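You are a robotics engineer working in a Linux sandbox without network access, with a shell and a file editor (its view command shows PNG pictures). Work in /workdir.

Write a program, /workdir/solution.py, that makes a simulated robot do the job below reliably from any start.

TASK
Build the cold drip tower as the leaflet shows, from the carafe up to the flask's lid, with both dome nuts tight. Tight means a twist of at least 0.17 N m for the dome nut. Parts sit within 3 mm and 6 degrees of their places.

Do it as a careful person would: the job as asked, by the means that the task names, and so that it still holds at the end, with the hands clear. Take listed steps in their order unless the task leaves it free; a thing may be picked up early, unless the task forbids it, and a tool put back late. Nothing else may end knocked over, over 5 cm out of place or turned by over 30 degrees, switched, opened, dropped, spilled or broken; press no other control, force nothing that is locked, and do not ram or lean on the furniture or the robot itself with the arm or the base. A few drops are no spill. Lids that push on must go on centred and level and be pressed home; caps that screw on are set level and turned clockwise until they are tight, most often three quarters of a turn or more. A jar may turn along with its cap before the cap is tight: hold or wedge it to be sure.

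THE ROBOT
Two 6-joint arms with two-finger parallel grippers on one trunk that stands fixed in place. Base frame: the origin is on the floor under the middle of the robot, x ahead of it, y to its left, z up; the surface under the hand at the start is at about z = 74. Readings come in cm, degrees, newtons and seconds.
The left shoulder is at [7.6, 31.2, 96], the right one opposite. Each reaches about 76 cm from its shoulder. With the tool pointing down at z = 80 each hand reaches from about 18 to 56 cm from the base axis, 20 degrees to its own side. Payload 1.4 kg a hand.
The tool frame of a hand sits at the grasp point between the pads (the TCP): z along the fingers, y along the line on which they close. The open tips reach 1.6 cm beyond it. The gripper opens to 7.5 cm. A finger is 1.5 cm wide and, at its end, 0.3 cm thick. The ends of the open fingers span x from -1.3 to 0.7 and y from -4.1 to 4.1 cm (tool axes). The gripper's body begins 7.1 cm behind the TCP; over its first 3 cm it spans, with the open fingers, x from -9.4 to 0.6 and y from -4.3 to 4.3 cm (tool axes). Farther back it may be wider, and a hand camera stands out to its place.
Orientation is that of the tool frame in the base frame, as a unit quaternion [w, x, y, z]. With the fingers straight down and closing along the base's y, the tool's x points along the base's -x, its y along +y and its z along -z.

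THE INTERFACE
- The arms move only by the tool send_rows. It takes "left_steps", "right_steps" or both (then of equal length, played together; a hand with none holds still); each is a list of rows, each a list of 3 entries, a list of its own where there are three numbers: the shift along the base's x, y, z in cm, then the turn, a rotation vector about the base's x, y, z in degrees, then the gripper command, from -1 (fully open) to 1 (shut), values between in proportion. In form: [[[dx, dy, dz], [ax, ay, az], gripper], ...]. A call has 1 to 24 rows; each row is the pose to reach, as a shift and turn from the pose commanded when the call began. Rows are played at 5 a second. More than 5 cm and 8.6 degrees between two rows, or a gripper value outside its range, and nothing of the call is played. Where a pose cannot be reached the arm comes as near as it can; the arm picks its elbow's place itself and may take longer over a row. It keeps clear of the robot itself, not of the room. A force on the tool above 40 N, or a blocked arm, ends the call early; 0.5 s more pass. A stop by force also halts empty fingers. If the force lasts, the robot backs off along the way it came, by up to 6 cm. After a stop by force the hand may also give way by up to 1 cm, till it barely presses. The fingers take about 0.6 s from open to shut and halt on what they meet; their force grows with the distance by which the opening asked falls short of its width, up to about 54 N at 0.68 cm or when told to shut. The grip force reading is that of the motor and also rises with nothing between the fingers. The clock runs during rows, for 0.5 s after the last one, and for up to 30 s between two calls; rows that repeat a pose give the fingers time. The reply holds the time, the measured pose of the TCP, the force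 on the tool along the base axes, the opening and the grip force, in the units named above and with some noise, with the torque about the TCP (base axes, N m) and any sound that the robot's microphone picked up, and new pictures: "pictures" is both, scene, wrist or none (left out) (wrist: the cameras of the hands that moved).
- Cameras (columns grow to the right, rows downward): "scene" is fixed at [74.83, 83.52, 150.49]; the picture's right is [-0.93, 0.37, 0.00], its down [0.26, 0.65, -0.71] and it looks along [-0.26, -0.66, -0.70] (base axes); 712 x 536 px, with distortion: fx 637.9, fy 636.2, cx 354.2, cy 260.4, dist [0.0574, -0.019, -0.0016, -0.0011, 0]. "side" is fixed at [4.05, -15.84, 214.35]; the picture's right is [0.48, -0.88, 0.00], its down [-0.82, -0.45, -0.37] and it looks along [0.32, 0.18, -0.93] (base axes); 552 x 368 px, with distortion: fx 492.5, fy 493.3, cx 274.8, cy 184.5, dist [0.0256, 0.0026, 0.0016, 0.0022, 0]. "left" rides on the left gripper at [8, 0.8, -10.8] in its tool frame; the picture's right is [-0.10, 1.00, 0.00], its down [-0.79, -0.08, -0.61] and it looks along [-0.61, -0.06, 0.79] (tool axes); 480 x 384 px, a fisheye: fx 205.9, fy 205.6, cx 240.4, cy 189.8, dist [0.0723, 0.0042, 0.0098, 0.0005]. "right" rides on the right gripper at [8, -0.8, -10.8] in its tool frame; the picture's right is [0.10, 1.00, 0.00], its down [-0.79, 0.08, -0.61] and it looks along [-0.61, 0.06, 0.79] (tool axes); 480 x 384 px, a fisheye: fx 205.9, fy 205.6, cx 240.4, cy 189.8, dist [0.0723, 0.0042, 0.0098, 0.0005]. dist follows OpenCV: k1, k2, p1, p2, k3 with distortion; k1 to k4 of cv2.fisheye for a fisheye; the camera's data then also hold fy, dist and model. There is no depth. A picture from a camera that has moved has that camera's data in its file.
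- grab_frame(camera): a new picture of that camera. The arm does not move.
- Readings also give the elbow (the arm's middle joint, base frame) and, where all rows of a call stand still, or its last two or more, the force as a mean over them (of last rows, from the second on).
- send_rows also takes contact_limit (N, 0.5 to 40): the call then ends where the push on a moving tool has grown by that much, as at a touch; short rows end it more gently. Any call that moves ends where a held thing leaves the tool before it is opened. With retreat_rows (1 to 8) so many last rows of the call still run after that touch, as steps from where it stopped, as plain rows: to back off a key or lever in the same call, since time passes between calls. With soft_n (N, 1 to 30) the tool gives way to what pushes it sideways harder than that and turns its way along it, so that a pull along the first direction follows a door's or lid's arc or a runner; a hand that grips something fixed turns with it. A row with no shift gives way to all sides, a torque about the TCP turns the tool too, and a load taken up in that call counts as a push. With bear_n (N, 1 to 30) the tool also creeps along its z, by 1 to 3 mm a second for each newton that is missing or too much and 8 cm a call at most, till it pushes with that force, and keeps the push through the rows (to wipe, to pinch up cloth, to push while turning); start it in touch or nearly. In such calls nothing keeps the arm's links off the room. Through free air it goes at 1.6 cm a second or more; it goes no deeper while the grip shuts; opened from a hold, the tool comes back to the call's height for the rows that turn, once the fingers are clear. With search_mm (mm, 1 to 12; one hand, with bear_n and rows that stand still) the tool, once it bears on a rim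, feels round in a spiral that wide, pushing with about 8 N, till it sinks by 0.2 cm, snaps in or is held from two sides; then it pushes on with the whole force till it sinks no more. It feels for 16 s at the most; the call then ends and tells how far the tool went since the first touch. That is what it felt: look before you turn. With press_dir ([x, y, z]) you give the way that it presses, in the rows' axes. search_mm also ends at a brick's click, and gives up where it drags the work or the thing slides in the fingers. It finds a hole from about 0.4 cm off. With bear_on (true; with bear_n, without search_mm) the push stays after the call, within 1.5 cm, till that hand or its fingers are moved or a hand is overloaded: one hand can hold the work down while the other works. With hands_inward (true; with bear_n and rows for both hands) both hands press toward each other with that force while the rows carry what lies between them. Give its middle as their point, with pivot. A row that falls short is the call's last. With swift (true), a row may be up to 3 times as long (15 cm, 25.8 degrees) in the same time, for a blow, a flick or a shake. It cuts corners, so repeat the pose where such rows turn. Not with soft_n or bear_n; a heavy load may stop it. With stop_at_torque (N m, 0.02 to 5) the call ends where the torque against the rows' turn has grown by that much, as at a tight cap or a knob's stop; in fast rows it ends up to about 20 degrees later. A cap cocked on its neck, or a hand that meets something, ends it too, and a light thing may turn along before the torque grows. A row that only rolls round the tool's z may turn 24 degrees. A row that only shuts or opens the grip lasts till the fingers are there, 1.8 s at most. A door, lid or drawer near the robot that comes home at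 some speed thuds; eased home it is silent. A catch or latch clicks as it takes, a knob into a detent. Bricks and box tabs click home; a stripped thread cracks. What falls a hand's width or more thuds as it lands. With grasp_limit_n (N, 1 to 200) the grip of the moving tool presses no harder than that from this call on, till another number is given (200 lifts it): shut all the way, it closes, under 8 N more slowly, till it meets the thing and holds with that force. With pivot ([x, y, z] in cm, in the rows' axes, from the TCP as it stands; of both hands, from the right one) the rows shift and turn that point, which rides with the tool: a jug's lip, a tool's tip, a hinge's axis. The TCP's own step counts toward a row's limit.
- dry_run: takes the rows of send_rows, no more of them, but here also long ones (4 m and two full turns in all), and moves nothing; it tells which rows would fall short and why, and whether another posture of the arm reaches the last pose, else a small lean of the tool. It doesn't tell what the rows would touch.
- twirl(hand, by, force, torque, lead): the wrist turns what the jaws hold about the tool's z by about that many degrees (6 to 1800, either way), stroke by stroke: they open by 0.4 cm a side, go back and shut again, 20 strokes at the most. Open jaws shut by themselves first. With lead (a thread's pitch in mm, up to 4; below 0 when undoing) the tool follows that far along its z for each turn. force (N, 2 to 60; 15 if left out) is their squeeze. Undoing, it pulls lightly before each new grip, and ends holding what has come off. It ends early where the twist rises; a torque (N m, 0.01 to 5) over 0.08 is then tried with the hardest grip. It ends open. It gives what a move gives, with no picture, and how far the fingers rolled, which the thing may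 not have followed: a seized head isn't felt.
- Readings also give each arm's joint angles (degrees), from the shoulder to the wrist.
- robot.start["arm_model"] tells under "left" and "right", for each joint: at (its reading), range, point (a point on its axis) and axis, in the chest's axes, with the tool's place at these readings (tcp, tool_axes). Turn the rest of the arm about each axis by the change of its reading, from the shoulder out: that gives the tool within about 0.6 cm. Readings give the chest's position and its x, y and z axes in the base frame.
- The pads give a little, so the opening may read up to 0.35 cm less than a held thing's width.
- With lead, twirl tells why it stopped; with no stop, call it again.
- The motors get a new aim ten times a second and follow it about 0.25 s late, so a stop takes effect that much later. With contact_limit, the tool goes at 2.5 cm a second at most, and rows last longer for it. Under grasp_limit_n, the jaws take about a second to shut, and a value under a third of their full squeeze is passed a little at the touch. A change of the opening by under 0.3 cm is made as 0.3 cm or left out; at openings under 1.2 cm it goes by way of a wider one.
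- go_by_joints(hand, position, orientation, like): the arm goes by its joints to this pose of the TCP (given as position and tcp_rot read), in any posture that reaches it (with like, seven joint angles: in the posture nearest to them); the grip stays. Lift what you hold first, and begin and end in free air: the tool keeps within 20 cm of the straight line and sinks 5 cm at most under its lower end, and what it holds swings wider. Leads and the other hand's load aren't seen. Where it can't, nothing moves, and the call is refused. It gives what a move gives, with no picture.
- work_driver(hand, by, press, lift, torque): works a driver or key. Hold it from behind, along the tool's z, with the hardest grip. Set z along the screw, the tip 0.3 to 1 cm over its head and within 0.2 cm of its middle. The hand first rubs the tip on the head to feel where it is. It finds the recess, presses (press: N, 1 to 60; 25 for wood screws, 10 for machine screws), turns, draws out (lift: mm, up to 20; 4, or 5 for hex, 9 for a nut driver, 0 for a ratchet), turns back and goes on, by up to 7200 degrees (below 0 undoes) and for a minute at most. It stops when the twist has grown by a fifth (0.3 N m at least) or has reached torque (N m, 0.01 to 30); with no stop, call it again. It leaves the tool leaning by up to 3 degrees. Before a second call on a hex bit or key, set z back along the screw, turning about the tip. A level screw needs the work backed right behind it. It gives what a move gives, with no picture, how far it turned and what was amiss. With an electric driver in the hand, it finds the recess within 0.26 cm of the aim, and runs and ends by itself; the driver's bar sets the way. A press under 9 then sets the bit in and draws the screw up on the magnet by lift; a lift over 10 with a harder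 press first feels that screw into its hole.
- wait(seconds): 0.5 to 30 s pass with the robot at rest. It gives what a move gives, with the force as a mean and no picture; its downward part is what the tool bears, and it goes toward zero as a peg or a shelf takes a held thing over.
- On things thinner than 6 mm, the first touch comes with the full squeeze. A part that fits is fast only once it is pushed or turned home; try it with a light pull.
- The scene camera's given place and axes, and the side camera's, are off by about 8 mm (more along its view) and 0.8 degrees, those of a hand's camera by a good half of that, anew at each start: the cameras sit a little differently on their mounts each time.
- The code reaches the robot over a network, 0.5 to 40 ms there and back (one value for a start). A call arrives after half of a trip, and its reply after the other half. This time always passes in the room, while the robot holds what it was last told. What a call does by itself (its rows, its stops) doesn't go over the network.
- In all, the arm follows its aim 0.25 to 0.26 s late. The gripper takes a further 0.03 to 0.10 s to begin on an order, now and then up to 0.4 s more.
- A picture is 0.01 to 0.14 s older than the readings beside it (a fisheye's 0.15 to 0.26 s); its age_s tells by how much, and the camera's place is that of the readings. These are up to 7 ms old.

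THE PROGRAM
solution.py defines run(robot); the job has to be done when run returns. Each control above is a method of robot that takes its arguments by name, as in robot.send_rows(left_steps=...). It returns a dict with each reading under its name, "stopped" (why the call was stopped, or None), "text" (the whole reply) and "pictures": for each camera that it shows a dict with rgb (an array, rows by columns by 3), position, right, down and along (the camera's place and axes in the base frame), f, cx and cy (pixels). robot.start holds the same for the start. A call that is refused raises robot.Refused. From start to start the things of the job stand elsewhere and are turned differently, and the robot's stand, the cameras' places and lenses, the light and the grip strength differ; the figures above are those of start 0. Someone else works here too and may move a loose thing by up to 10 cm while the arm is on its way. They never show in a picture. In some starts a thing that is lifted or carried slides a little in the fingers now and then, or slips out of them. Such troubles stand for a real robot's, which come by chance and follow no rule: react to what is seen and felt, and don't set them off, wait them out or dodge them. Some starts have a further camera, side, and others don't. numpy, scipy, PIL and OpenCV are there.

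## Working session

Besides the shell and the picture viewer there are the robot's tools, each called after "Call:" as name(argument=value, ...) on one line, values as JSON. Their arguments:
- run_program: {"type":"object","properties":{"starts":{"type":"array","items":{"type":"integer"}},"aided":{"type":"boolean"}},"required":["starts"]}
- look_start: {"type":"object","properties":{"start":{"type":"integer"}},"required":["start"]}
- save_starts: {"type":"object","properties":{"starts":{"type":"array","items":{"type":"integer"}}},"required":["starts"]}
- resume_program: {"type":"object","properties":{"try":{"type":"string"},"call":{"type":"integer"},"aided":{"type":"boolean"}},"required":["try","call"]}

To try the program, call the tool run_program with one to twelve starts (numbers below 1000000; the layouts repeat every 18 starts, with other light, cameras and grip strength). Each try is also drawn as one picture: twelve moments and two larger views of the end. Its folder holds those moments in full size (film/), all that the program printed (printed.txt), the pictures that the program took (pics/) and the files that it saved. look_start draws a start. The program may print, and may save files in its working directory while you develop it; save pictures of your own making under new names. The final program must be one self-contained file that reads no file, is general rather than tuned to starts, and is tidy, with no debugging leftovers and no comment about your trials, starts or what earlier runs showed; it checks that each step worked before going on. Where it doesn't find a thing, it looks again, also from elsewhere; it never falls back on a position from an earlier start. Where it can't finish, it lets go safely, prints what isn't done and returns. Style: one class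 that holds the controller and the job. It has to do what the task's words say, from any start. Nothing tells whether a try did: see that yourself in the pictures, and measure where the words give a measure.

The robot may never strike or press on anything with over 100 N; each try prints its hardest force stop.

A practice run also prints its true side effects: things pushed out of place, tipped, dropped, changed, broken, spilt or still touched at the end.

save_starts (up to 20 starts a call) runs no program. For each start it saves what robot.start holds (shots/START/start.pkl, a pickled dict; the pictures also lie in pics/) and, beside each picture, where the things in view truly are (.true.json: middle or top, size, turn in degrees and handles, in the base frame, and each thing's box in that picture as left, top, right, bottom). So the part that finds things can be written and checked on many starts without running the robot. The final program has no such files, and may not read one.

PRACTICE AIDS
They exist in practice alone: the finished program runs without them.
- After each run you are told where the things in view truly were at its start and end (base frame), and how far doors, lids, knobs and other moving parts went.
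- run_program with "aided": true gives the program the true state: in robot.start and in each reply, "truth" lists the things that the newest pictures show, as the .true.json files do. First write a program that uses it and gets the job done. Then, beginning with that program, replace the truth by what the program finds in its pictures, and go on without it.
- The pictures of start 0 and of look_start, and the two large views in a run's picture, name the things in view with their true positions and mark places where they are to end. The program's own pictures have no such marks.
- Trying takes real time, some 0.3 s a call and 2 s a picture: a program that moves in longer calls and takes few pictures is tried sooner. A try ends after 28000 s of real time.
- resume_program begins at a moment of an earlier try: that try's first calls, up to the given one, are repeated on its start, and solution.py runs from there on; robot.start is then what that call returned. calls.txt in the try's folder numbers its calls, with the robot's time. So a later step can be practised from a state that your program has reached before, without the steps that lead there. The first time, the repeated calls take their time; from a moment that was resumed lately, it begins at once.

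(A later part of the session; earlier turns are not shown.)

```bash
cd /workdir; ls; cat mk.py
```

```text
dev
final.py
go.sh
lg.sh
mk.py
pics
runs
shots
solution.py
start0
tr.sh
v
# mk.py        -> final.py and solution.py (pure);  mk.py dev -> solution.py with the logging wrapper appended
import sys,re
D='/workdir/dev/'
HEAD='''"""Builds a cold drip tower with two arms, guided by the cameras on the hands.

Solid models of the parts are fitted to the edges in the pictures. The base is first slid to where both hands can reach
the whole tower; then the parts go on in the leaflet's order, and each is checked in its place before the next."""

'''
def strip(n): return re.sub(r'^from (geo|arm|shapes|vision|plan|job) import \*\n','',open(D+n+'.py').read(),flags=re.M).strip('\n')
body=HEAD+'\n\n\n'.join(strip(n) for n in ('geo','arm','shapes','vision','plan','job'))
pure=body+'\n\n\ndef run(robot):\n    TowerBuilder(robot).build()\n'
open('/workdir/final.py','w').write(pure)
if sys.argv[1:]==['dev']:
    dev=strip('debug').replace("sys.path.insert(0,'/workdir/dev')\n",'').replace('import dv,world\n','').replace('dv.NAMES','NAMES')
    names=[l for l in open(D+'dv.py') if l.startswith('NAMES=')][0]
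    pure=body+'\n\n\n'+names+dev+'\n'
open('/workdir/solution.py','w').write(pure)
print(len(pure.splitlines()),'lines')
```

```bash
cd /workdir; python3 mk.py; wc dev/{geo,arm,shapes,vision,plan,job}.py; sed -n 1,420p dev/job.py
```

```text
2671 lines
   126    372   3101 dev/geo.py
    98    642   4706 dev/arm.py
   209   1505  11532 dev/shapes.py
   339   2372  18248 dev/vision.py
   649   4580  35093 dev/plan.py
  1248   7912  69613 dev/job.py
  2669  17383 142293 total
from geo import *
from arm import *
from shapes import *
from vision import *
from plan import *

# ---------------------------------------------------------------- the job

SAG = 0.2
SLIDE_LEAD = np.array([2, 2, 0, 0, 0, 9])
NUT_TORQUE = 0.17

# Each arm's errors: six joint offsets, a constant twist, and a twist that wanders as the arm moves.
ARM_ERRORS = {'left': slice(0, 18), 'right': slice(18, 36)}
WANDER = np.array([0.14, 0.14, 0.14, 0.45, 0.45, 0.45])
ARM_SPREAD = np.concatenate([[0.5, 0.4, 0.4, 2.2, 1.6, 2.8], [0.25, 0.35, 0.45, 0.7, 0.7, 0.7], WANDER])
CLEAR_SHARE, SURE_SHARE, FOUND_SHARE, ABSENT_SHARE = 0.8, 0.66, 0.55, 0.42
FIND_QUALITY, TRAY_QUALITY = 0.58, 0.48
SLIP = np.diag([0.4, 0.4, 0.4, 6, 6, 4]) ** 2

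# The loose parts on each tray; those that look alike are told apart together.
LAID_OUT = {'left': [['flask', 'beaker', 'carafe'], ['dish', 'collar', 'filter'], ['seal'], ['lid']],
            'right': [['shelf', 'shelf'], ['spacer', 'spacer', 'valve', 'nut', 'nut']]}
KIT = LAID_OUT['right'] + LAID_OUT['left']

# Where both hands look from at first: ahead, aside, turned outward, leaned.
LOOKOUTS = ((33, 23, -12, 22), (26, 26, -5, 10), (36, 28, 10, 30), (38, 18, -20, 35))

# How steeply and from how far a camera looks down on the table, and how high its hand keeps over it.
OVERVIEW = Record(dips=(56, 48, 63, 40, 70), distances=(37, 43, 50, 57), height=18)
CLOSE_UP = Record(dips=(42, 50, 58, 66), distances=(27, 32, 38, 46, 55), height=13)

# Where a hand waits: ahead, aside, up, turned outward, leaned.
RESTS = ((32, 28, 104, 10, 25), (29, 42, 104, 25, 25), (36, 36, 116, 10, 48))


def spread_of(across, height, lean, spin=0.0):
    return np.diag(np.array([across, across, height, lean, lean, spin]) ** 2)


def spread_for(thing, across, height, lean, spin=0.0):
    """The same with the lean and the spin taken about a thing's own axes; a round one's spin is of no account."""
    R = np.eye(6)
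    R[3:, 3:] = thing.T[:3, :3]
    return R @ spread_of(across, height, lean, 0 if thing.shape.round else spin) @ R.T


def wandering(side):
    return np.arange(ARM_ERRORS[side].stop - 6, ARM_ERRORS[side].stop)


def both_ways(R):
    return np.kron(np.eye(2), R)


class TowerBuilder:
    """Builds the cold drip tower. A Kalman filter over the arms' errors and the things' poses joins all that the hand
    cameras see; every move is planned round the things as the filter has them."""

    def __init__(self, robot):
        self.robot = robot
        self.reply = robot.start
        self.random = np.random.default_rng(1)
        self.command = {side: self.reading(side) for side in SIDES}
        self.fingers = {side: -1.0 for side in SIDES}
        self.errors = np.zeros(36)
        self.P = np.diag(np.tile(ARM_SPREAD, 2) ** 2)
        self.mount = {}
        self.cast = {side: np.zeros(2) for side in SIDES}
        self.things, self.trays, self.tower, self.holders, self.refuted, self.touched = [], [], [], [], [], set()
        self.room, self.ridges = ROBOT, ridges_of([], [])
        self.lift, self.spare = 1.0, 1.0

    # ------------------------------------------------------------ what is where

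    def reading(self, side):
        w, x, y, z = self.reply[side + '_tcp_rot']
        return pose(Rotation.from_quat([x, y, z, w]).as_matrix(), self.reply[side + '_position'])

    def gap(self, side):
        return float(np.clip(self.reply[side + '_finger_gap'], 0, OPEN))

    def arm_rate(self, side, T):
        """How the filter's errors twist the true tool away from a reading T."""
        H = np.zeros((6, len(self.P)))
        H[:, ARM_ERRORS[side]] = error_rates(side, T)
        return H

    def tool(self, side):
        T = self.reading(side)
        return twisted(T, self.arm_rate(side, T)[:, :36] @ self.errors)

    def aim(self, side, goal):
        """The reading at which the tool is truly at the goal."""
        T = goal
        for _ in range(2):
            T = twisted(goal, -self.arm_rate(side, T)[:, :36] @ self.errors)
        return T

    def tool_rate(self, side, point):
        T = self.reading(side)
        return lever(point - T[:3, 3]) @ self.arm_rate(side, T)

    def thing_rate(self, thing):
        H = np.zeros((6, len(self.P)))
        H[:, thing.slot] = np.eye(6)
        if thing.holder:
            H = both_ways(self.tool(thing.holder)[:3, :3]) @ H + self.tool_rate(thing.holder, thing.T[:3, 3])
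        return H

    def held(self, side):
        return next((thing for thing in self.things if thing.holder == side), None)

    def follow_hands(self):
        for thing in self.things:
            if thing.holder:
                thing.T = self.tool(thing.holder) @ thing.grip

    def admit(self, thing, spread):
        size = len(self.P)
        thing.slot = slice(size, size + 6)
        self.P = np.pad(self.P, (0, 6))
        self.P[thing.slot, thing.slot] = spread
        (self.trays if thing.name == 'tray' else self.things).append(thing)

    def loosen(self, thing, spread):
        """Allows for a thing having moved by itself."""
        R = both_ways(self.tool(thing.holder)[:3, :3].T if thing.holder else np.eye(3))
        self.P[thing.slot, thing.slot] += R @ spread @ R.T

    def loosen_tower(self, across, spin):
        H = np.zeros((len(self.P), 6))
        for thing in self.tower:
            H[thing.slot] = lever(thing.T[:3, 3] - self.tower[0].T[:3, 3])
        self.P += H @ spread_of(across, 0, 0, spin) @ H.T

    def hand_over(self, thing, side):
        """From now on the thing rides with this hand, or with none."""
        H = self.thing_rate(thing)
        if side:
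            H = both_ways(self.tool(side)[:3, :3].T) @ (H - self.tool_rate(side, thing.T[:3, 3]))
        F = np.eye(len(self.P))
        F[thing.slot] = H
        self.P = F @ self.P @ F.T
        thing.holder, thing.grip = side, inverse(self.tool(side)) @ thing.T if side else None

    def correct(self, H, information, evidence):
        PH = self.P @ H.T
        gain = PH @ np.linalg.inv(np.eye(len(H)) + information @ H @ PH)
        change = gain @ evidence
        self.P -= gain @ information @ PH.T
        self.P = (self.P + self.P.T) / 2
        self.errors += change[:36]
        for thing in self.things + self.trays:
            if thing.holder:
                thing.grip = twisted(thing.grip, change[thing.slot])
            else:
                thing.T = twisted(thing.T, change[thing.slot])
        self.follow_hands()

    def loosen_arm(self, side, spread):
        self.P[wandering(side), wandering(side)] += spread ** 2

    def wander(self, side, before):
        twist = twist_between(before, self.reading(side))
        if norm(twist[:3]) + norm(twist[3:]) / 3 < 0.03:
            return
        keep = np.exp(-norm(twist[:3]) / 20 - norm(twist[3:]) / 60) * np.repeat([0.9, 0.97], 3)
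        index = wandering(side)
        self.errors[index] *= keep
        self.P[index] *= keep[:, None]
        self.P[:, index] *= keep
        self.P[index, index] += WANDER ** 2 * (1 - keep ** 2)

    # ------------------------------------------------------------ looking

    def view(self, side):
        picture = self.robot.grab_frame(camera=side)['pictures'][side]
        self.mount.setdefault(side, inverse(self.reading(side)) @ camera_pose(picture))
        view = make_view(picture, self.tool(side) @ self.mount[side], self.cast[side])
        view.side = side
        return view

    def hand(self, side):
        return Record(T=self.tool(side), shape=hand_shape(side, round(self.gap(side), 1)))

    def blockers(self, thing):
        return [other for other in self.things if other is not thing] + [self.hand(side) for side in SIDES]

    def squash(self, thing):
        """The rubber seal gets narrower between the fingers."""
        if thing.name != 'seal' or not thing.holder:
            return np.eye(4)
        across = thing.grip[1, :3]
        return pose(np.eye(3) - max(1 - (self.gap(thing.holder) + 0.1) / thing.how.width, 0) * np.outer(across, across))

    def slipped(self, view, thing, window):
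        """The best fit of a held thing that may have slid down in the fingers and tipped about the line on which they close."""
        tool = self.tool(thing.holder)
        poses = [raised(about(apply(tool, FINGERTIP), angle * tool[:3, 1]) @ thing.T, -drop)
                 for angle, drop in itertools.product((0,) if thing.name == 'nut' else (0, 12, -12, 24, -24, -36), (0, 0.5, 1.0))]
        if thing.how.inside:
            poses += [thing.T @ pose(yaw(angle)) for angle in (-24, -16, -8, 8, 16, 24)]
            poses += [shifted(thing.T, toward(angle) - 0.5 * UP) for angle in range(0, 360, 60)]
        fits = [fit_thing(view, body(thing.name, T), window, self.blockers(thing), self.squash(thing)) for T in poses]
        return max(filter(None, fits), key=lambda fit: fit.share * fit.count ** 0.15, default=None)

    def sight(self, view, thing, window=None, absent=ABSENT_SHARE, seen_at=None):
        """Fits a thing to a picture and takes in the result. True if it is there, False if not, None if out of sight."""
        if any(within(thing, other) for other in self.things):
            return None
        H = self.thing_rate(thing) - self.tool_rate(view.side, thing.T[:3, 3])
        expected = H @ self.P @ H.T
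        leeway = spread_for(thing, 0.12, 0.1, 5 / thing.shape.size, 5 / thing.shape.size)
        start = thing if seen_at is None else body(thing.name, seen_at)
        result = fit_thing(view, start, expected + leeway if window is None else window, self.blockers(thing), self.squash(thing))
        if thing.holder == view.side and result and result.share < CLEAR_SHARE:
            other = self.slipped(view, thing, expected + SLIP / 3)
            if other and other.share > max(result.share + 0.12, SURE_SHARE) and other.count > 0.6 * result.count:
                thing.T, thing.grip = other.T, inverse(self.tool(view.side)) @ other.T
                self.loosen(thing, SLIP)
                H = self.thing_rate(thing) - self.tool_rate(view.side, thing.T[:3, 3])
                expected = H @ self.P @ H.T
                result = fit_thing(view, thing, leeway, self.blockers(thing), self.squash(thing))
        thing.share = result.share if result else 0.0
        if thing.share < FOUND_SHARE:
            return False if result and result.count > 30 and result.share < absent else None
        if thing.holder and result.share < SURE_SHARE and pose_distance(thing.T, result.T) > 0.8:
            return None
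        ray = middle_of(thing) - view.eye[:3, 3]
        noise = spread_of(0.001 * norm(ray), 0.001 * norm(ray), 1.5 / thing.shape.size, 1.5 / thing.shape.size)
        noise[:3, :3] += np.outer(ray, ray) * 0.004 ** 2
        soften = np.linalg.inv(np.eye(6) + result.information @ noise)
        information = soften @ result.information
        evidence = soften @ result.evidence + information @ twist_between(thing.T, start.T)
        gains = [evidence @ S @ np.linalg.solve(np.eye(6) + information @ S, evidence) for S in (expected, expected + 9 * leeway)]
        if window is None and gains[1] - gains[0] > 20:
            if result.share < SURE_SHARE:
                return None
            if among(thing, self.tower[:1]):
                self.loosen_tower(0.2, 1)
                self.loosen_arm(view.side, WANDER)
            else:
                self.loosen(thing, 4 * leeway)
        self.correct(H, information, evidence)
        view.eye = self.tool(view.side) @ self.mount[view.side]
        return True

    def relocate(self, view, landmarks):
        """Catches a hand that has strayed farther than the filter allows for, by the outlines of these things taken together."""
        origin = pose(None, self.tool(view.side)[:3, 3])
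        outline = joined([carried(inverse(origin) @ thing.T, seen_outline(view, thing, self.blockers(thing), 4.5)) for thing in landmarks])
        near = outline and fit(view, origin, np.diag(WANDER ** 2), lambda T: outline)
        if near and near.count > 40 and near.share < CLEAR_SHARE:
            far = fit(view, origin, np.diag((3.5 * WANDER) ** 2), lambda T: outline)
            if far and far.share > max(near.share + 0.1, SURE_SHARE):
                stray = twist_between(far.T, origin)
                self.errors[wandering(view.side)] += stray
                self.loosen_arm(view.side, np.hypot(WANDER, stray / 2))
                self.follow_hands()
                view.eye = self.tool(view.side) @ self.mount[view.side]

    def look(self, side, *things, without=None):
        """Takes a picture, finds the camera's place from the things round it, and notes whether these things are seen."""
        view = self.view(side)

        def prominence(thing):
            ray = middle_of(thing) - view.eye[:3, 3]
            return min(thing.shape.size, 7) / max(norm(ray), 12) * (unit(ray) @ view.eye[:3, 2] > 0.45)

        landmarks = [t for t in self.things if not t.holder and not among(t, (*things, without)) and prominence(t) > 0.09]
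        landmarks = sorted(landmarks, key=prominence, reverse=True)[:4]
        self.relocate(view, landmarks)
        for thing in landmarks:
            seen = self.sight(view, thing)
            thing.doubted = thing.doubted if seen is None else not seen
        view.seen = [self.sight(view, thing) for thing in things]
        return view

    def missing(self, names):
        """Those of these names, each as often as it is listed, for which no thing is known."""
        known = [thing.name for thing in self.things]
        return [name for k, name in enumerate(names) if names[:k + 1].count(name) > known.count(name)]

    def floor_under(self, name, points):
        """The height of the table, the tray or the base on which a thing of this name would stand at these points."""
        heights = np.full(points.shape[:-1], TABLE)
        for thing in self.trays + self.tower[:1] if name not in ('tray', 'base') else []:
            heights = np.where(beyond(thing, points) < 0, TABLE + (TRAY_FLOOR if thing.name == 'tray' else BASE_TOP), heights)
        return heights

    def standing(self, thing, rest, tumbled):
        """Sets a thing down on what lies under it, and gives how well that fixes its pose."""
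        if thing.name == 'shelf':
            return spread_of(3, 0.8, 9, 10)
        floor = float(self.floor_under(thing.name, middle_of(thing)))
        thing.T = pose(turn(swing(thing.T[:3, :3] @ rest[2, :3], UP)) @ thing.T[:3, :3], [*thing.T[:2, 3], floor + rest[2, 3]])
        if not thing.shape.round:
            return spread_of(3, 0.03, 0.1, 10)
        if tumbled or min(abs(beyond(tray, thing.T[:3, 3])) for tray in self.trays) < thing.shape.radius:
            return spread_for(thing, 3, 0.3, 6)
        return spread_of(3, 0.05, 0.4)

    def ground(self, thing):
        """Takes in that a loose thing cannot sink into what it lies on."""
        lowest = min(apply(thing.T, thing.shape.outer.corners), key=lambda corner: corner[2])
        depth = float(self.floor_under(thing.name, lowest)) - lowest[2]
        if 0.1 < depth < 1:
            information = np.diag([0, 0, 1000.0, 0, 0, 0])
            self.correct(self.thing_rate(thing), information, depth * information[2])

    def camera_doubt(self, view, point):
        """How far from standing on the table a thing at this point may seem, for all that is known of the camera's pose."""
        ray, M = point - view.eye[:3, 3], np.diag([0.0, 0, 0, 1, 1, 0])
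        M[:3, 2] = ray / min(ray[2], -0.3 * norm(ray))
        H = M @ self.tool_rate(view.side, point)
        return H @ self.P @ H.T

    def candidates(self, view, name, centre, reach, tumbled):
        """The places round a point of the table where a picture may show a thing of this name, the best first.

        A part that no hand has touched counts as upright unless a fallen one fits the place far better."""
        blockers, size, options = self.blockers(None), SHAPES[name].size, []
        step = 0.55 if size < 8 else 1.0 if name != 'tray' else 1.5
        spread = (0.8, 0.6, 8, 4) if name == 'shelf' else (0.33, 0.3, 5) if tumbled else (0.6 * step, 0.2, 1.5, 4)
        cells = table_cells(centre[:2] - reach, centre[:2] + reach, step)
        cells[:, 2] = self.floor_under(name, cells)
        free = [depth_in(solid.planes, cells + UP) > 0 for solid in self.room]
        if size < 8:
            free += [np.linalg.norm((cells - middle_of(thing))[:, :2], axis=1) > thing.shape.radius for thing in self.things if thing.shape.round]
            free += [cells[:, 0] > known_table(self.trays)[0][0] + 2]
        rests = all_rests(name) if tumbled else upright_rests(name)
        for _, T, rest in scan(view, name, rests, cells[np.all(free, 0)], step, covered(view, blockers)):
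            near = spread_for(body(name, T), *spread)
            window = near + self.camera_doubt(view, T[:3, 3])
            result = fit_thing(view, body(name, T), window, blockers)
            if result is not None and result.share > ABSENT_SHARE:
                result = fit_thing(view, body(name, result.T), window / 2, blockers)
            if result is not None and result.count > 12 + size:
                thing = body(name, result.T)
                quality = result.share * (0.4 + 0.6 * result.tint) * result.count / (result.count + 2) - 0.03 * fallen(thing)
                quality -= 0.008 * tumbled * max(abs(lean_of(thing.T) - lean_of(rest)) - 8, 0)
                quality -= 0.1 * any(name == other.name and alike(thing, other) for other in self.refuted)
                if not any(overlap(thing, other) for other in self.things):
                    options.append(Record(thing=thing, quality=quality, extent=result.extent, rest=rest, window=near / 4))
        upright = [a for a in options if not fallen(a.thing) and name not in self.touched and a.quality > FIND_QUALITY]
        options = [b for b in options if not (fallen(b.thing) and any(overlap(a.thing, b.thing) and a.quality > b.quality - 0.15 for a in upright))]
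        return sorted(options, key=lambda option: -option.quality)

    def find(self, view, names, centre, reach, least=FIND_QUALITY, tumbled=False):
        """Searches a picture for things of these names, and admits the set of them that explains it best."""
        options = {name: [option for option in self.candidates(view, name, centre, reach, tumbled) if option.quality > least] for name in set(names)}
        eye = view.eye
        clashes = {(id(a), id(b)) for a, b in itertools.product(sum(options.values(), []), repeat=2)
                   if overlap(a.thing, b.thing) or hidden(eye[:3, 3], middle_of(a.thing)[None], [b.thing])[0]}

        def worth(chosen):
            return sum((option.quality - least) * option.extent ** 0.4 for option in chosen)

        choices = [[]]
        for name in names:
            choices += [chosen + [a] for chosen in choices for a in options[name]
                        if not any({(id(a), id(b)), (id(b), id(a))} & clashes for b in chosen)]
            choices = sorted(choices, key=worth)[-2000:]
        for option in choices[-1]:
            thing = option.thing
            thing.T = seen_at = view.eye @ inverse(eye) @ thing.T
            self.admit(thing, self.standing(thing, option.rest, tumbled))
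            if not self.sight(view, thing, option.window, seen_at=seen_at):
                self.forget(thing)
            thing.doubted = tumbled or option.quality < SURE_SHARE and thing.shape.size < 15

    def take_stock(self, view, centre, reach, groups, **options):
        """Forgets the loose parts that a picture shows to have left their places, and searches it for all that are missing.

        Where one of several that look alike is missing, those of the others that are not beyond doubt are told apart anew."""
        unsure = []
        for thing in [thing for thing in self.things if not thing.holder and not among(thing, self.tower)]:
            seen = self.sight(view, thing, absent=FOUND_SHARE) if norm(thing.T[:2, 3] - centre[:2]) < reach else None
            unsure += [thing] * bool(seen and (thing.doubted or thing.share < CLEAR_SHARE or not self.holders))
            if seen is False:
                self.forget(thing)
        for group in filter(self.missing, groups):
            for thing in unsure:
                if thing.name in group and len(set(group)) > 1 and np.abs(thing.T[:2, 3] - centre[:2]).max() < reach - 3:
                    self.forget(thing)
            self.find(view, self.missing(group), centre, reach, **options)

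    def forget(self, thing):
        self.things, self.trays = ([other for other in kept if other is not thing] for kept in (self.things, self.trays))

    # ------------------------------------------------------------ moving

    def take(self, reply):
        before = {side: self.reading(side) for side in SIDES}
        self.reply = {**self.reply, **reply}
        for side in SIDES:
            self.wander(side, before[side])
        self.follow_hands()

    def lag(self, side):
        return twist_between(self.reading(side), self.command[side])

    def play(self, paths, **options):
        """Sends each hand along its commanded poses. Tells why it was cut short, if it was."""
        count = max(map(len, paths.values()))
        for first in range(0, count, 24):
            rows, lags = {}, {side: self.lag(side) for side in paths}
            for side, path in paths.items():
                chunk = (path + path[-1:] * count)[first:min(first + 24, count)]
                twists = [twist_between(self.command[side], T).tolist() for T in chunk]
                rows[side + '_steps'] = [[twist[:3], twist[3:], self.fingers[side]] for twist in twists]
                self.command[side] = chunk[-1]
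            reply = self.robot.send_rows(**rows, **options)
            self.take(reply)
            cut = reply['stopped'] or next((key for key in reply if 'out of reach' in key), None)
            self.spare = np.clip(self.spare + (1 if cut and not reply['stopped'] else -0.2), 1, 4)
            if cut:
                for side in paths:
                    self.command[side] = twisted(self.reading(side), lags[side] * (not reply['stopped']))
```

```bash
cd /workdir; sed -n 420,840p dev/job.py
```

```text
                    self.command[side] = twisted(self.reading(side), lags[side] * (not reply['stopped']))
                return cut
        return None

    def drive(self, paths, **options):
        cut = self.play(paths, **options)
        if cut:
            raise RuntimeError(cut)

    def follow(self, side, rows):
        """Takes a hand along these commanded poses, as nearly as its joints allow, and comes to rest."""
        rows = steps_through([self.command[side]] + [reachable(side, T, self.spare) for T in rows], 4.9, 8.5)
        self.drive({side: rows + rows[-1:]})

    def glide(self, side, goals, strides):
        """Moves through true poses of the tool in straight legs."""
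        self.follow(side, eased_steps([self.command[side]] + [self.aim(side, T) for T in goals], strides))

    def approach(self, side, goal, lead=None, stride=0.8):
        """Goes to a true pose nearby. The command keeps its present lead over the soft joints, or takes this one."""
        target = twisted(self.aim(side, goal), self.lag(side) if lead is None else lead)
        self.follow(side, steps_between(self.command[side], target, stride, 3))

    def settle(self, side, goal, across, height):
        for _ in range(3):
            miss = twist_between(self.tool(side), goal)
            if norm(miss[:2]) > across or abs(miss[2]) > height or norm(miss[3:]) > 1.5:
                self.approach(side, goal)

    def wiggle(self, side, goal, lead, push, radius):
        """Bears down at a pose with this force and circles round it."""
        centre = twisted(self.aim(side, goal), lead + give(side, goal, -push * UP))
        swell = radius * np.array([0, 0.6, 1, 1, 1, 1, 1, 1, 0.8, 0.6, 0.3, 0])
        self.follow(side, steps_between(self.command[side], centre, 0.5, 3) + [shifted(centre, r * toward(70 * k)) for k, r in enumerate(swell)])

    def set_fingers(self, side, gap, **options):
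        self.fingers[side] = float(np.clip(1 - 2 * gap / OPEN, -1, 1))
        self.play({side: [self.command[side]]}, **options)

    def scene(self, *balls):
        errors = {side: self.errors[ARM_ERRORS[side]] for side in SIDES}
        return Record(balls=np.vstack([self.ridges, *balls]), room=self.room, table=known_table(self.trays), errors=errors)

    def obstacles(self, side, *ignored):
        """All that this hand must keep off; without a side, the arms are left out."""
        balls = balls_of([t for t in self.things if not among(t, ignored) and not (side and t.holder == side)])
        return self.scene(balls, *[arm_balls(other, self.tool(other), self.gap(other)) for other in SIDES if side and other != side])

    def go(self, side, goal, gap, needed, stop_outside=False):
        """Takes the hand, and what it holds, to a pose by a route with this much room, if there is one; an empty hand takes
        this gap on the way. Into and out of narrow places it goes straight and slowly; it may stop before the last of them."""
        scene, load = self.obstacles(side), self.held(side)
        gaps = {self.gap(side), self.gap(side) if gap is None else gap}

        def room_at(T, widths=gaps):
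            found = [clearances(side, T, width, scene, load) for width in widths]
            return min(room.min() for room, _ in found), found[0][1]

        def inset_at(T):
            return inset((T @ load.grip)[:3, 3], scene.table) if load else np.inf

        start = self.tool(side)
        first, last = way_out(start, lambda T: room_at(T, [self.gap(side)]), needed), way_out(goal, room_at, needed)
        route = find_route(first, last, room_at, needed, self.random, inset_at)
        if route is None:
            return False
        legs = [(T, 2.2 if needed < ROUTE_GAP else 3.6 if load else 4.8) for T in route]
        legs += [(goal, 2.2)] * (pose_distance(last, goal) > 0 and not stop_outside)
        if pose_distance(start, first) > 0 and gap is not None:
            self.glide(side, [first], 2.2)
        elif pose_distance(start, first) > 0:
            legs.insert(0, (first, 2.2))
        if gap is not None:
            self.fingers[side] = 1 - 2 * gap / OPEN
        self.glide(side, *zip(*legs))
        return True

    def travel(self, side, goal, gap=None, stop_outside=False):
        """Goes to a pose with right of way: where no roomy route leads there, the other hand withdraws."""
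        if not self.go(side, goal, gap, ROUTE_GAP, stop_outside):
            self.rest(OTHER[side], self.scene(arm_balls(side, goal, OPEN), self.obstacles(OTHER[side]).balls))
            if not any(self.go(side, goal, gap, needed, stop_outside) for needed in (ROUTE_GAP, TIGHT_GAP)):
                raise RuntimeError(f'the {side} hand finds no free way')

    def rest(self, side, scene):
        """Takes a hand back to its own side, well away from what is in the scene."""
        places = [pose(tool_axes(azimuth * OUTWARD[side], tilt), [x, y * OUTWARD[side], z]) for x, y, z, azimuth, tilt in RESTS]
        places.sort(key=lambda T: -min(clearances(side, T, self.gap(side), scene)[0].min(), 2 * ROUTE_GAP))
        if not any(self.go(side, T, None, needed) for T, needed in itertools.product(places[:2], (ROUTE_GAP, TIGHT_GAP))):
            raise RuntimeError(f'the {side} hand finds no way back')

    def clear_of(self, side, T, scene):
        gaps, margin = clearances(side, T, self.gap(side), scene)
        return gaps.min() > ROUTE_GAP and margin > 2 * MARGIN_NEEDED

    def make_way(self, side, poses):
        """Takes the other hand out of the way of these poses."""
        scene = self.scene(*[arm_balls(side, T, OPEN) for T in poses])
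        if clearances(OTHER[side], self.tool(OTHER[side]), self.gap(OTHER[side]), scene)[0].min() < ROUTE_GAP:
            self.rest(OTHER[side], scene)

    def viewpoint(self, side, spot, swerve, dip, distance, aside=0):
        """The pose from which a camera sees a spot past its fingers, looking so far round from the arm's line and down."""
        bearing = heading(spot - SHOULDERS[side]) + swerve
        axes = tool_axes(bearing + aside, 73 - 0.93 * dip)
        eye = spot - distance * unit(toward(bearing) - np.tan(np.radians(dip)) * UP)
        return pose(axes, eye - axes @ self.mount[side][:3, 3])

    def survey_from(self, side, spot, swerve, how=OVERVIEW, thing=None):
        """Looks down on a part of the table, or a thing there, from above all that may stand there unseen, and past the robot's own stand."""
        side = OTHER[side] if self.held(side) else side
        scene, others = self.obstacles(None), [other for other in self.things if thing and other is not thing]
        ways = itertools.product((0, 15, -15, 30, -30), how.dips, how.distances)
        poses = [self.viewpoint(side, spot, swerve + more, dip, distance) for more, dip, distance in ways]
        for T in sorted(poses, key=lambda T: hidden(apply(T, self.mount[side][:3, 3]), spot[None], others)[0]):
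            if T[2, 3] > TABLE + how.height and (T @ self.mount[side])[0, 3] > STAND_FRONT - 2.5 and self.clear_of(side, T, scene):
                self.make_way(side, [T])
                self.travel(side, T, OPEN)
                return self.look(side, without=thing)
        return None

    def search(self, spot, view=None):
        """Looks for the missing parts, upright or fallen: round this spot first, then all over the table, and from more than one side."""
        if view:
            self.take_stock(view, spot, 16, KIT, tumbled=True)
        spots = [spot] + [thing.T[:3, 3] for thing in self.trays + self.tower[:1]]
        for (swerve, leniency), spot in itertools.product(((0, 0), (35, 0.07), (-35, 0.11)), spots):
            if not self.missing(sum(KIT, [])):
                return
            view = self.survey_from(nearer_side(spot), np.append(spot[:2], TABLE), swerve)
            if view:
                self.take_stock(view, spot, 28, KIT, least=FIND_QUALITY - leniency, tumbled=True)
        if self.missing(sum(KIT, [])):
            raise RuntimeError('cannot find: ' + ', '.join(self.missing(sum(KIT, []))))

    def watch(self, side, poses, spot, radius):
        """Posts the other hand where its camera sees a spot from the side, while this one works at these poses."""
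        watcher, worker = OTHER[side], Record(T=poses[0], shape=hand_shape(side, round(self.gap(side), 1)))
        fixed = [thing for thing in self.things if not thing.holder]
        scene = self.scene(balls_of(fixed), *[arm_balls(side, T, OPEN) for T in poses + [self.tool(side)]])
        first = unit(spot - apply(poses[0], self.mount[side][:3, 3]))

        def merit(T):
            eye = apply(T, self.mount[watcher][:3, 3])
            ray = unit(spot - eye)
            return norm(np.cross(ray, first)) * 22 / max(norm(spot - eye), 22) * (0.7 + 0.3 * min(-ray[2] / 0.3, 1))

        def openness(T):
            camera = T @ self.mount[watcher]
            across = unit(np.cross(spot - camera[:3, 3], UP))
            points = np.array([spot + radius * a * across + b * UP for a in (-1.1, 1.1) for b in (-0.5, 0.5, 1.5)])
            own = Record(T=T, shape=hand_shape(watcher, round(self.gap(watcher), 1)))
            framed = unit(points - camera[:3, 3]) @ camera[:3, 2] > 0.72
            return 0.2 + 0.8 * np.mean(framed & ~hidden(camera[:3, 3], points, fixed + [worker, own]))

        here = self.tool(watcher)
        posts = [(1.3 * merit(here) * openness(here), here) if self.clear_of(watcher, here, scene) else (0, None)]
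        candidates = [self.viewpoint(watcher, spot, *how)
                      for how in itertools.product(range(-75, 76, 15), (8, 20, 32), (21, 25, 30, 36), (-25, 0, 25))]
        for value, T in sorted(((merit(T), T) for T in candidates), key=lambda pair: -pair[0]):
            if value > max(worth for worth, _ in posts) and self.clear_of(watcher, T, scene):
                posts.append((value * openness(T), T))
        for _, T in sorted(posts, key=lambda pair: -pair[0])[:3]:
            if T is here or T is not None and self.go(watcher, T, None, ROUTE_GAP):
                return
        self.make_way(side, poses)

    # ------------------------------------------------------------ picking up

    def close_on(self, side, thing, how, grasp):
        """Comes down on a thing from the standoff, by what the camera shows, and takes it."""
        self.loosen(thing, spread_for(thing, 0.15, 0, 0, 1))
        thing.doubted = True
        if not self.look(side, thing).seen[0]:
            raise RuntimeError(f'the {thing.name} is not where it was')
        self.settle(side, standoff(thing, thing.T @ grasp), 0.3, 0.3 if thing.holder else 1.0)
        self.approach(side, 0.8 * thing.T @ grasp + 0.2 * standoff(thing, thing.T @ grasp), stride=1.2)
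        if self.look(side, thing).seen[0] is False:
            raise RuntimeError(f'the {thing.name} has moved')
        self.settle(side, thing.T @ grasp, 0.15, 0.12)
        self.touched.add(thing.name)
        self.set_fingers(side, how.width + 1.5 if how.inside else 0, grasp_limit_n=how.squeeze)
        if how is HANDLING['shelf'] and self.gap(side) > DEEP_GAP:
            self.set_fingers(side, how.opened)
            self.approach(side, shifted(self.tool(side), -0.35 * thing.T[:3, 2]))
            self.set_fingers(side, how.width + 1.5)
        self.drive({side: [self.command[side]] * 2})
        if abs(self.gap(side) - how.width) > (1.4 if thing.name == 'seal' else 0.8):
            self.set_fingers(side, how.opened)
            raise RuntimeError(f'the fingers missed the {thing.name}')
        thing.how, thing.width = how, self.gap(side)
        self.hand_over(thing, side)
        self.loosen(thing, spread_for(thing, 0.2, 0.15, 2.5) if thing.shape.round else spread_for(thing, 0.3, 0.25, 5, 3))

    def pick(self, plan):
        side, thing, how, grasp = plan.side, plan.thing, plan.how, plan.grasp
        self.make_way(side, [thing.T @ grasp, raised(thing.T @ grasp, 8)])
        self.travel(side, standoff(thing, thing.T @ grasp), how.opened)
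        self.close_on(side, thing, how, grasp)
        thing.lay, thing.passes = thing.T, 0
        self.glide(side, [raised(self.tool(side), 4.5)], 1.5)
        seen = self.look(side, thing).seen[0]
        if seen is False or seen is None and not thing.shape.round or not self.holding(side):
            self.glide(side, [raised(self.tool(side), -4.3)], 1.5)
            self.let_go(side, thing)
            raise RuntimeError(f'the {thing.name} is not in the hand as it should be')
        thing.doubted = False

    def pass_over(self, thing, meeting):
        """Holds a part up to the other hand, which takes it in the way that its step calls for."""
        giver, taker, held, how = thing.holder, OTHER[thing.holder], thing.how, HANDLING[thing.name]
        thing.passes += 1
        self.make_way(giver, [meeting.place @ inverse(thing.grip)])
        self.travel(giver, meeting.place @ inverse(thing.grip))
        if not any(self.go(taker, parting(standoff(thing, thing.T @ meeting.grasp)), how.opened, needed) for needed in (ROUTE_GAP, TIGHT_GAP)):
            raise RuntimeError(f'the {taker} hand finds no way to the {thing.name}')
        for side in SIDES:
            self.loosen_arm(side, 3 * WANDER)
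        try:
            self.inspect(giver, thing)
            self.glide(taker, [standoff(thing, thing.T @ meeting.grasp)], 1.5)
            self.close_on(taker, thing, how, meeting.grasp)
        finally:
            if thing.holder == giver and pose_distance(self.tool(taker), thing.T @ meeting.grasp) < 9:
                above = standoff(thing, thing.T @ meeting.grasp)
                self.glide(taker, [above, parting(above)], 1.5)
        self.open_fingers(giver, held.released)
        self.glide(giver, [parting(self.tool(giver))], 1.5)
        thing.doubted, thing.passes = self.look(taker, thing).seen[0] is False, 0

    def holding(self, side):
        """Whether the fingers still stand as they did on what they took."""
        thing = self.held(side)
        if thing.how.inside:
            return self.gap(side) < thing.how.width + 1.1
        return abs(self.gap(side) - thing.width) < (1.0 if thing.name == 'seal' else 0.6)

    def spares(self, name):
        return [thing for thing in self.things if thing.name == name and not thing.holder and not among(thing, self.tower)]

    def spots(self, thing):
        return spots_for(thing, [other for other in self.things if other is not thing], self.trays, self.holders)

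    def plan_roundabout(self, thing, options, sides, step, to_beat):
        """The better of setting a part down on the way and of passing it to the other hand, if either beats this comfort."""
        scene = self.obstacles(None, thing)
        plans = [plan_relay(options, self.spots(thing), sides, step, scene)]
        awkward = [option for option in options if option.how.depth or option.how is SHELF_END]
        if awkward and (plans[0].worst < 0.7 or awkward[0].how.depth) and not (thing.holder and thing.passes > 1):
            plans.append(plan_pass(awkward[:16], sides, step, scene))
        best = max(plans, key=lambda plan: plan.worst + 0.3 * (plan is not plans[0] and thing.shape.round))
        return best if best.worst > max(to_beat, 0) else None

    def plan_from_table(self, step):
        """The best way to take a part for this step: straight to its place, or else in a roundabout way."""
        spare = [(thing, self.obstacles(None, thing)) for thing in self.spares(step.name)]
        sides = sides_for(step, spare[0][1])
        plan = max((plan_transfer(grasps_on(thing, [HANDLING[step.name]] * (not fallen(thing)), sides, scene), step, scene)
                    for thing, scene in spare), key=lambda plan: plan.score)
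        for thing, scene in spare:
            if plan.worst < 0.7:
                options = grasps_on(thing, makeshifts(thing), SIDES, self.obstacles(None) if fallen(thing) else scene)
                plan = self.plan_roundabout(thing, options, sides, step, plan.worst + 0.15) or plan
        return plan

    def plan_from_hand(self, thing, step):
        """The same for a part that is held, as it now sits in the fingers."""
        side, scene = thing.holder, self.obstacles(None, thing)
        sides, proper = sides_for(step, scene), thing.how is HANDLING[step.name]
        shaky = thing.how.depth or thing.name == 'shelf' and self.gap(side) > DEEP_GAP + 0.25
        option = Record(thing=thing, how=thing.how, side=side, grasp=inverse(thing.grip), picking=3.0, dislike=0.0)
        plan = plan_transfer([option] * (side in sides), step, scene)
        if shaky or plan.worst < (0.2 if proper else 0.7):
            plan = self.plan_roundabout(thing, [option], sides, step, 0 if shaky else plan.worst + 0.15) or plan
        return plan

    def rake(self):
        """Draws a shelf that lies too far off onto the ribs. False if there is none that can be drawn."""
        for shelf in self.spares('shelf'):
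            rake = plan_rake(shelf, self.trays[1], self.obstacles(None, shelf))
            if rake:
                grasp = inverse(shelf.T) @ rake.T
                self.make_way(rake.side, [rake.T, shifted(rake.T, rake.pull)])
                self.travel(rake.side, raised(rake.T, 3.5), 0)
                shelf.doubted = True
                if self.look(rake.side, shelf).seen[0]:
                    self.settle(rake.side, shelf.T @ grasp, 0.4, 0.2)
                    self.approach(rake.side, shifted(shelf.T @ grasp, rake.pull), stride=0.6)
                    self.glide(rake.side, [shifted(self.tool(rake.side), 3.5 * UP - unit(rake.pull))], 1.5)
                    shelf.T = shifted(shelf.T, rake.pull - unit(rake.pull))
                self.find_again(shelf)
                return True
        return False

    def fetch(self, step):
        """Gets the part for a step into a hand that can finish the step, and gives it."""
        for _ in range(9):
            for thing in self.spares(step.name):
                self.ground(thing)
            thing = self.held('left') or self.held('right')
            if thing:
                self.draw_out(thing, step)
            plan = self.plan_from_hand(thing, step) if thing else self.plan_from_table(step)
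            if plan.worst < 0.35 and not thing and step.name == 'shelf' and self.rake():
                continue
            if plan.worst <= 0 and not thing:
                break
            if plan.worst <= 0:
                self.put_down(thing)
            elif not thing:
                self.pick(plan)
            elif plan.aside:
                self.stand(thing, plan.aside)
            elif plan.meeting:
                self.pass_over(thing, plan.meeting)
            else:
                return thing
        for thing in self.spares(step.name):
            thing.doubted = True
        raise RuntimeError(f'no hand can take the {step.name} to its place')

    def bring(self, thing, step):
        """Carries a held part to above the place of a step. Gives the tool's poses from there down to the place and away."""
        side = thing.holder
        score, T = seat_pose(side, thing, thing.how, thing.grip, step, self.obstacles(None, thing))
        if score < 0:
            raise RuntimeError(f'the {thing.name} cannot be brought to its place')
        poses = [hovering(step, T, height) for height in (step.entry, step.entry + 3, 0)] + leaving(thing, thing.how, T)
        self.make_way(side, poses)
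        self.travel(side, hovering(step, T, step.entry + 2), stop_outside=True)
        return poses

    def put_down(self, thing):
        """Gets rid of a held part that can't be brought to its place: upright on the handiest spot, or else as and where it lay."""
        side, scene = thing.holder, self.obstacles(None, thing)
        steps = steps_aside(thing.name, self.spots(thing)[:30], (0, 12, -12, 24, -24))
        scores = [min(seat_pose(side, thing, thing.how, thing.grip, step, scene)[0], 1) for step in steps]
        if max(scores, default=-1) >= 0:
            return self.stand(thing, steps[np.argmax(scores)])
        self.make_way(side, [thing.lay @ inverse(thing.grip)])
        self.travel(side, raised(thing.lay @ inverse(thing.grip), 4.5))
        self.look(side, thing)
        self.approach(side, thing.lay @ inverse(thing.grip), stride=0.6)
        self.let_go(side, thing)
        self.forget(thing)
        self.refuted.append(thing)
        raise RuntimeError(f'the {thing.name} has to be taken in another way')

    def stand(self, thing, step):
        """Stands a held part on a free spot."""
        side = thing.holder
        self.bring(thing, step)
        for height in (3.5, 1.0, 0.4, -0.15):
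            self.look(side, thing)
            self.check_grip(side, thing, step)
            self.approach(side, self.above(thing, step, height), stride=0.5 if height < 1 else 1.0)
        self.let_go(side, thing)
        thing.T = twisted(thing.T, self.misfit(thing, step.support.T))
        self.loosen(thing, spread_for(thing, 0.5, 0.2, 3, 4))
        thing.doubted = not self.look(side, thing).seen[0]

    # ------------------------------------------------------------ putting in place

    def misfit(self, thing, place):
        """The twist, about the thing's origin, that takes it to a place."""
        twist = twist_between(thing.T, place)
        twist[3:] = swing(thing.T[:3, 2], place[:3, 2])
        if not thing.shape.round:
            twist[5] = wrap(heading(place[:3, 0]) - heading(thing.T[:3, 0]), 180)
        return twist

    def height(self, thing, step):
        return thing.T[2, 3] - place_of(step)[2, 3]

    def above(self, thing, step, height):
        """The tool's pose that has a held thing so high over its place."""
        return hovering(step, twisted(thing.T, self.misfit(thing, place_of(step))) @ inverse(thing.grip), height)

    def check_grip(self, side, thing, step):
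        """Makes sure that a thing is still held, and in a way in which it can be put in its place."""
        if not self.holding(side):
            raise RuntimeError(f'the {thing.name} has left the fingers')
        stations = [(self.above(thing, step, height), self.gap(side)) for height in (step.entry + 2, step.entry, step.short)]
        if ease(side, stations, self.obstacles(None, thing)) < -0.3 or norm(twist_between(self.tool(side), stations[0][0])[3:]) > 16:
            raise RuntimeError(f'the {thing.name} has turned in the fingers')

    def inspect(self, side, thing, *supports):
        """Looks at a thing, and at what it goes on, with both cameras."""
        if thing.holder and not self.holding(side):
            raise RuntimeError(f'the {thing.name} has left the fingers')
        seen = list(zip(*(self.look(camera, *supports, thing).seen for camera in (side, OTHER[side]))))
        for one, results in zip((*supports, thing), seen):
            if False in results and True not in results:
                one.doubted = True
                raise RuntimeError(f'the {one.name} is not to be seen where it should be')

    def seat(self, side, thing, step):
        poses = self.bring(thing, step)
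        self.watch(side, poses, place_of(step)[:3, 3] + step.entry * UP, thing.shape.radius if thing.shape.round else 7)
        self.loosen(thing, spread_for(thing, 0.15, 0.15, 2, 1.5))
        self.inspect(side, thing, step.support)
        for attempt in range(3):
            self.line_up(side, thing, step)
            lead = self.lag(side)
            if self.sink(side, thing, step, lead):
                if thing.how.press:
                    self.press(side, self.tool(side), thing.how.press, lead)
                return self.approach(side, self.tool(side), lead)
        raise RuntimeError(f'the {thing.name} does not go in')

    def draw_out(self, thing, step):
        """Lifts a held part straight out of the seat, or off the rods, if it is in or on them."""
        *aside, depth = self.misfit(thing, place_of(step))[:3]
        if norm(aside) < 2 and -1 < -depth < step.entry + 0.5:
            self.glide(thing.holder, [raised(self.tool(thing.holder), step.entry + 2 + depth)], 1.5)

    def line_up(self, side, thing, step):
        """Comes down on the mouth of the seat in short legs, each of which makes up for what the cameras show."""
        self.draw_out(thing, step)
        self.check_grip(side, thing, step)
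        self.glide(side, [self.above(thing, step, step.entry + height) for height in (2.2, 1.5)], 2.2)
```

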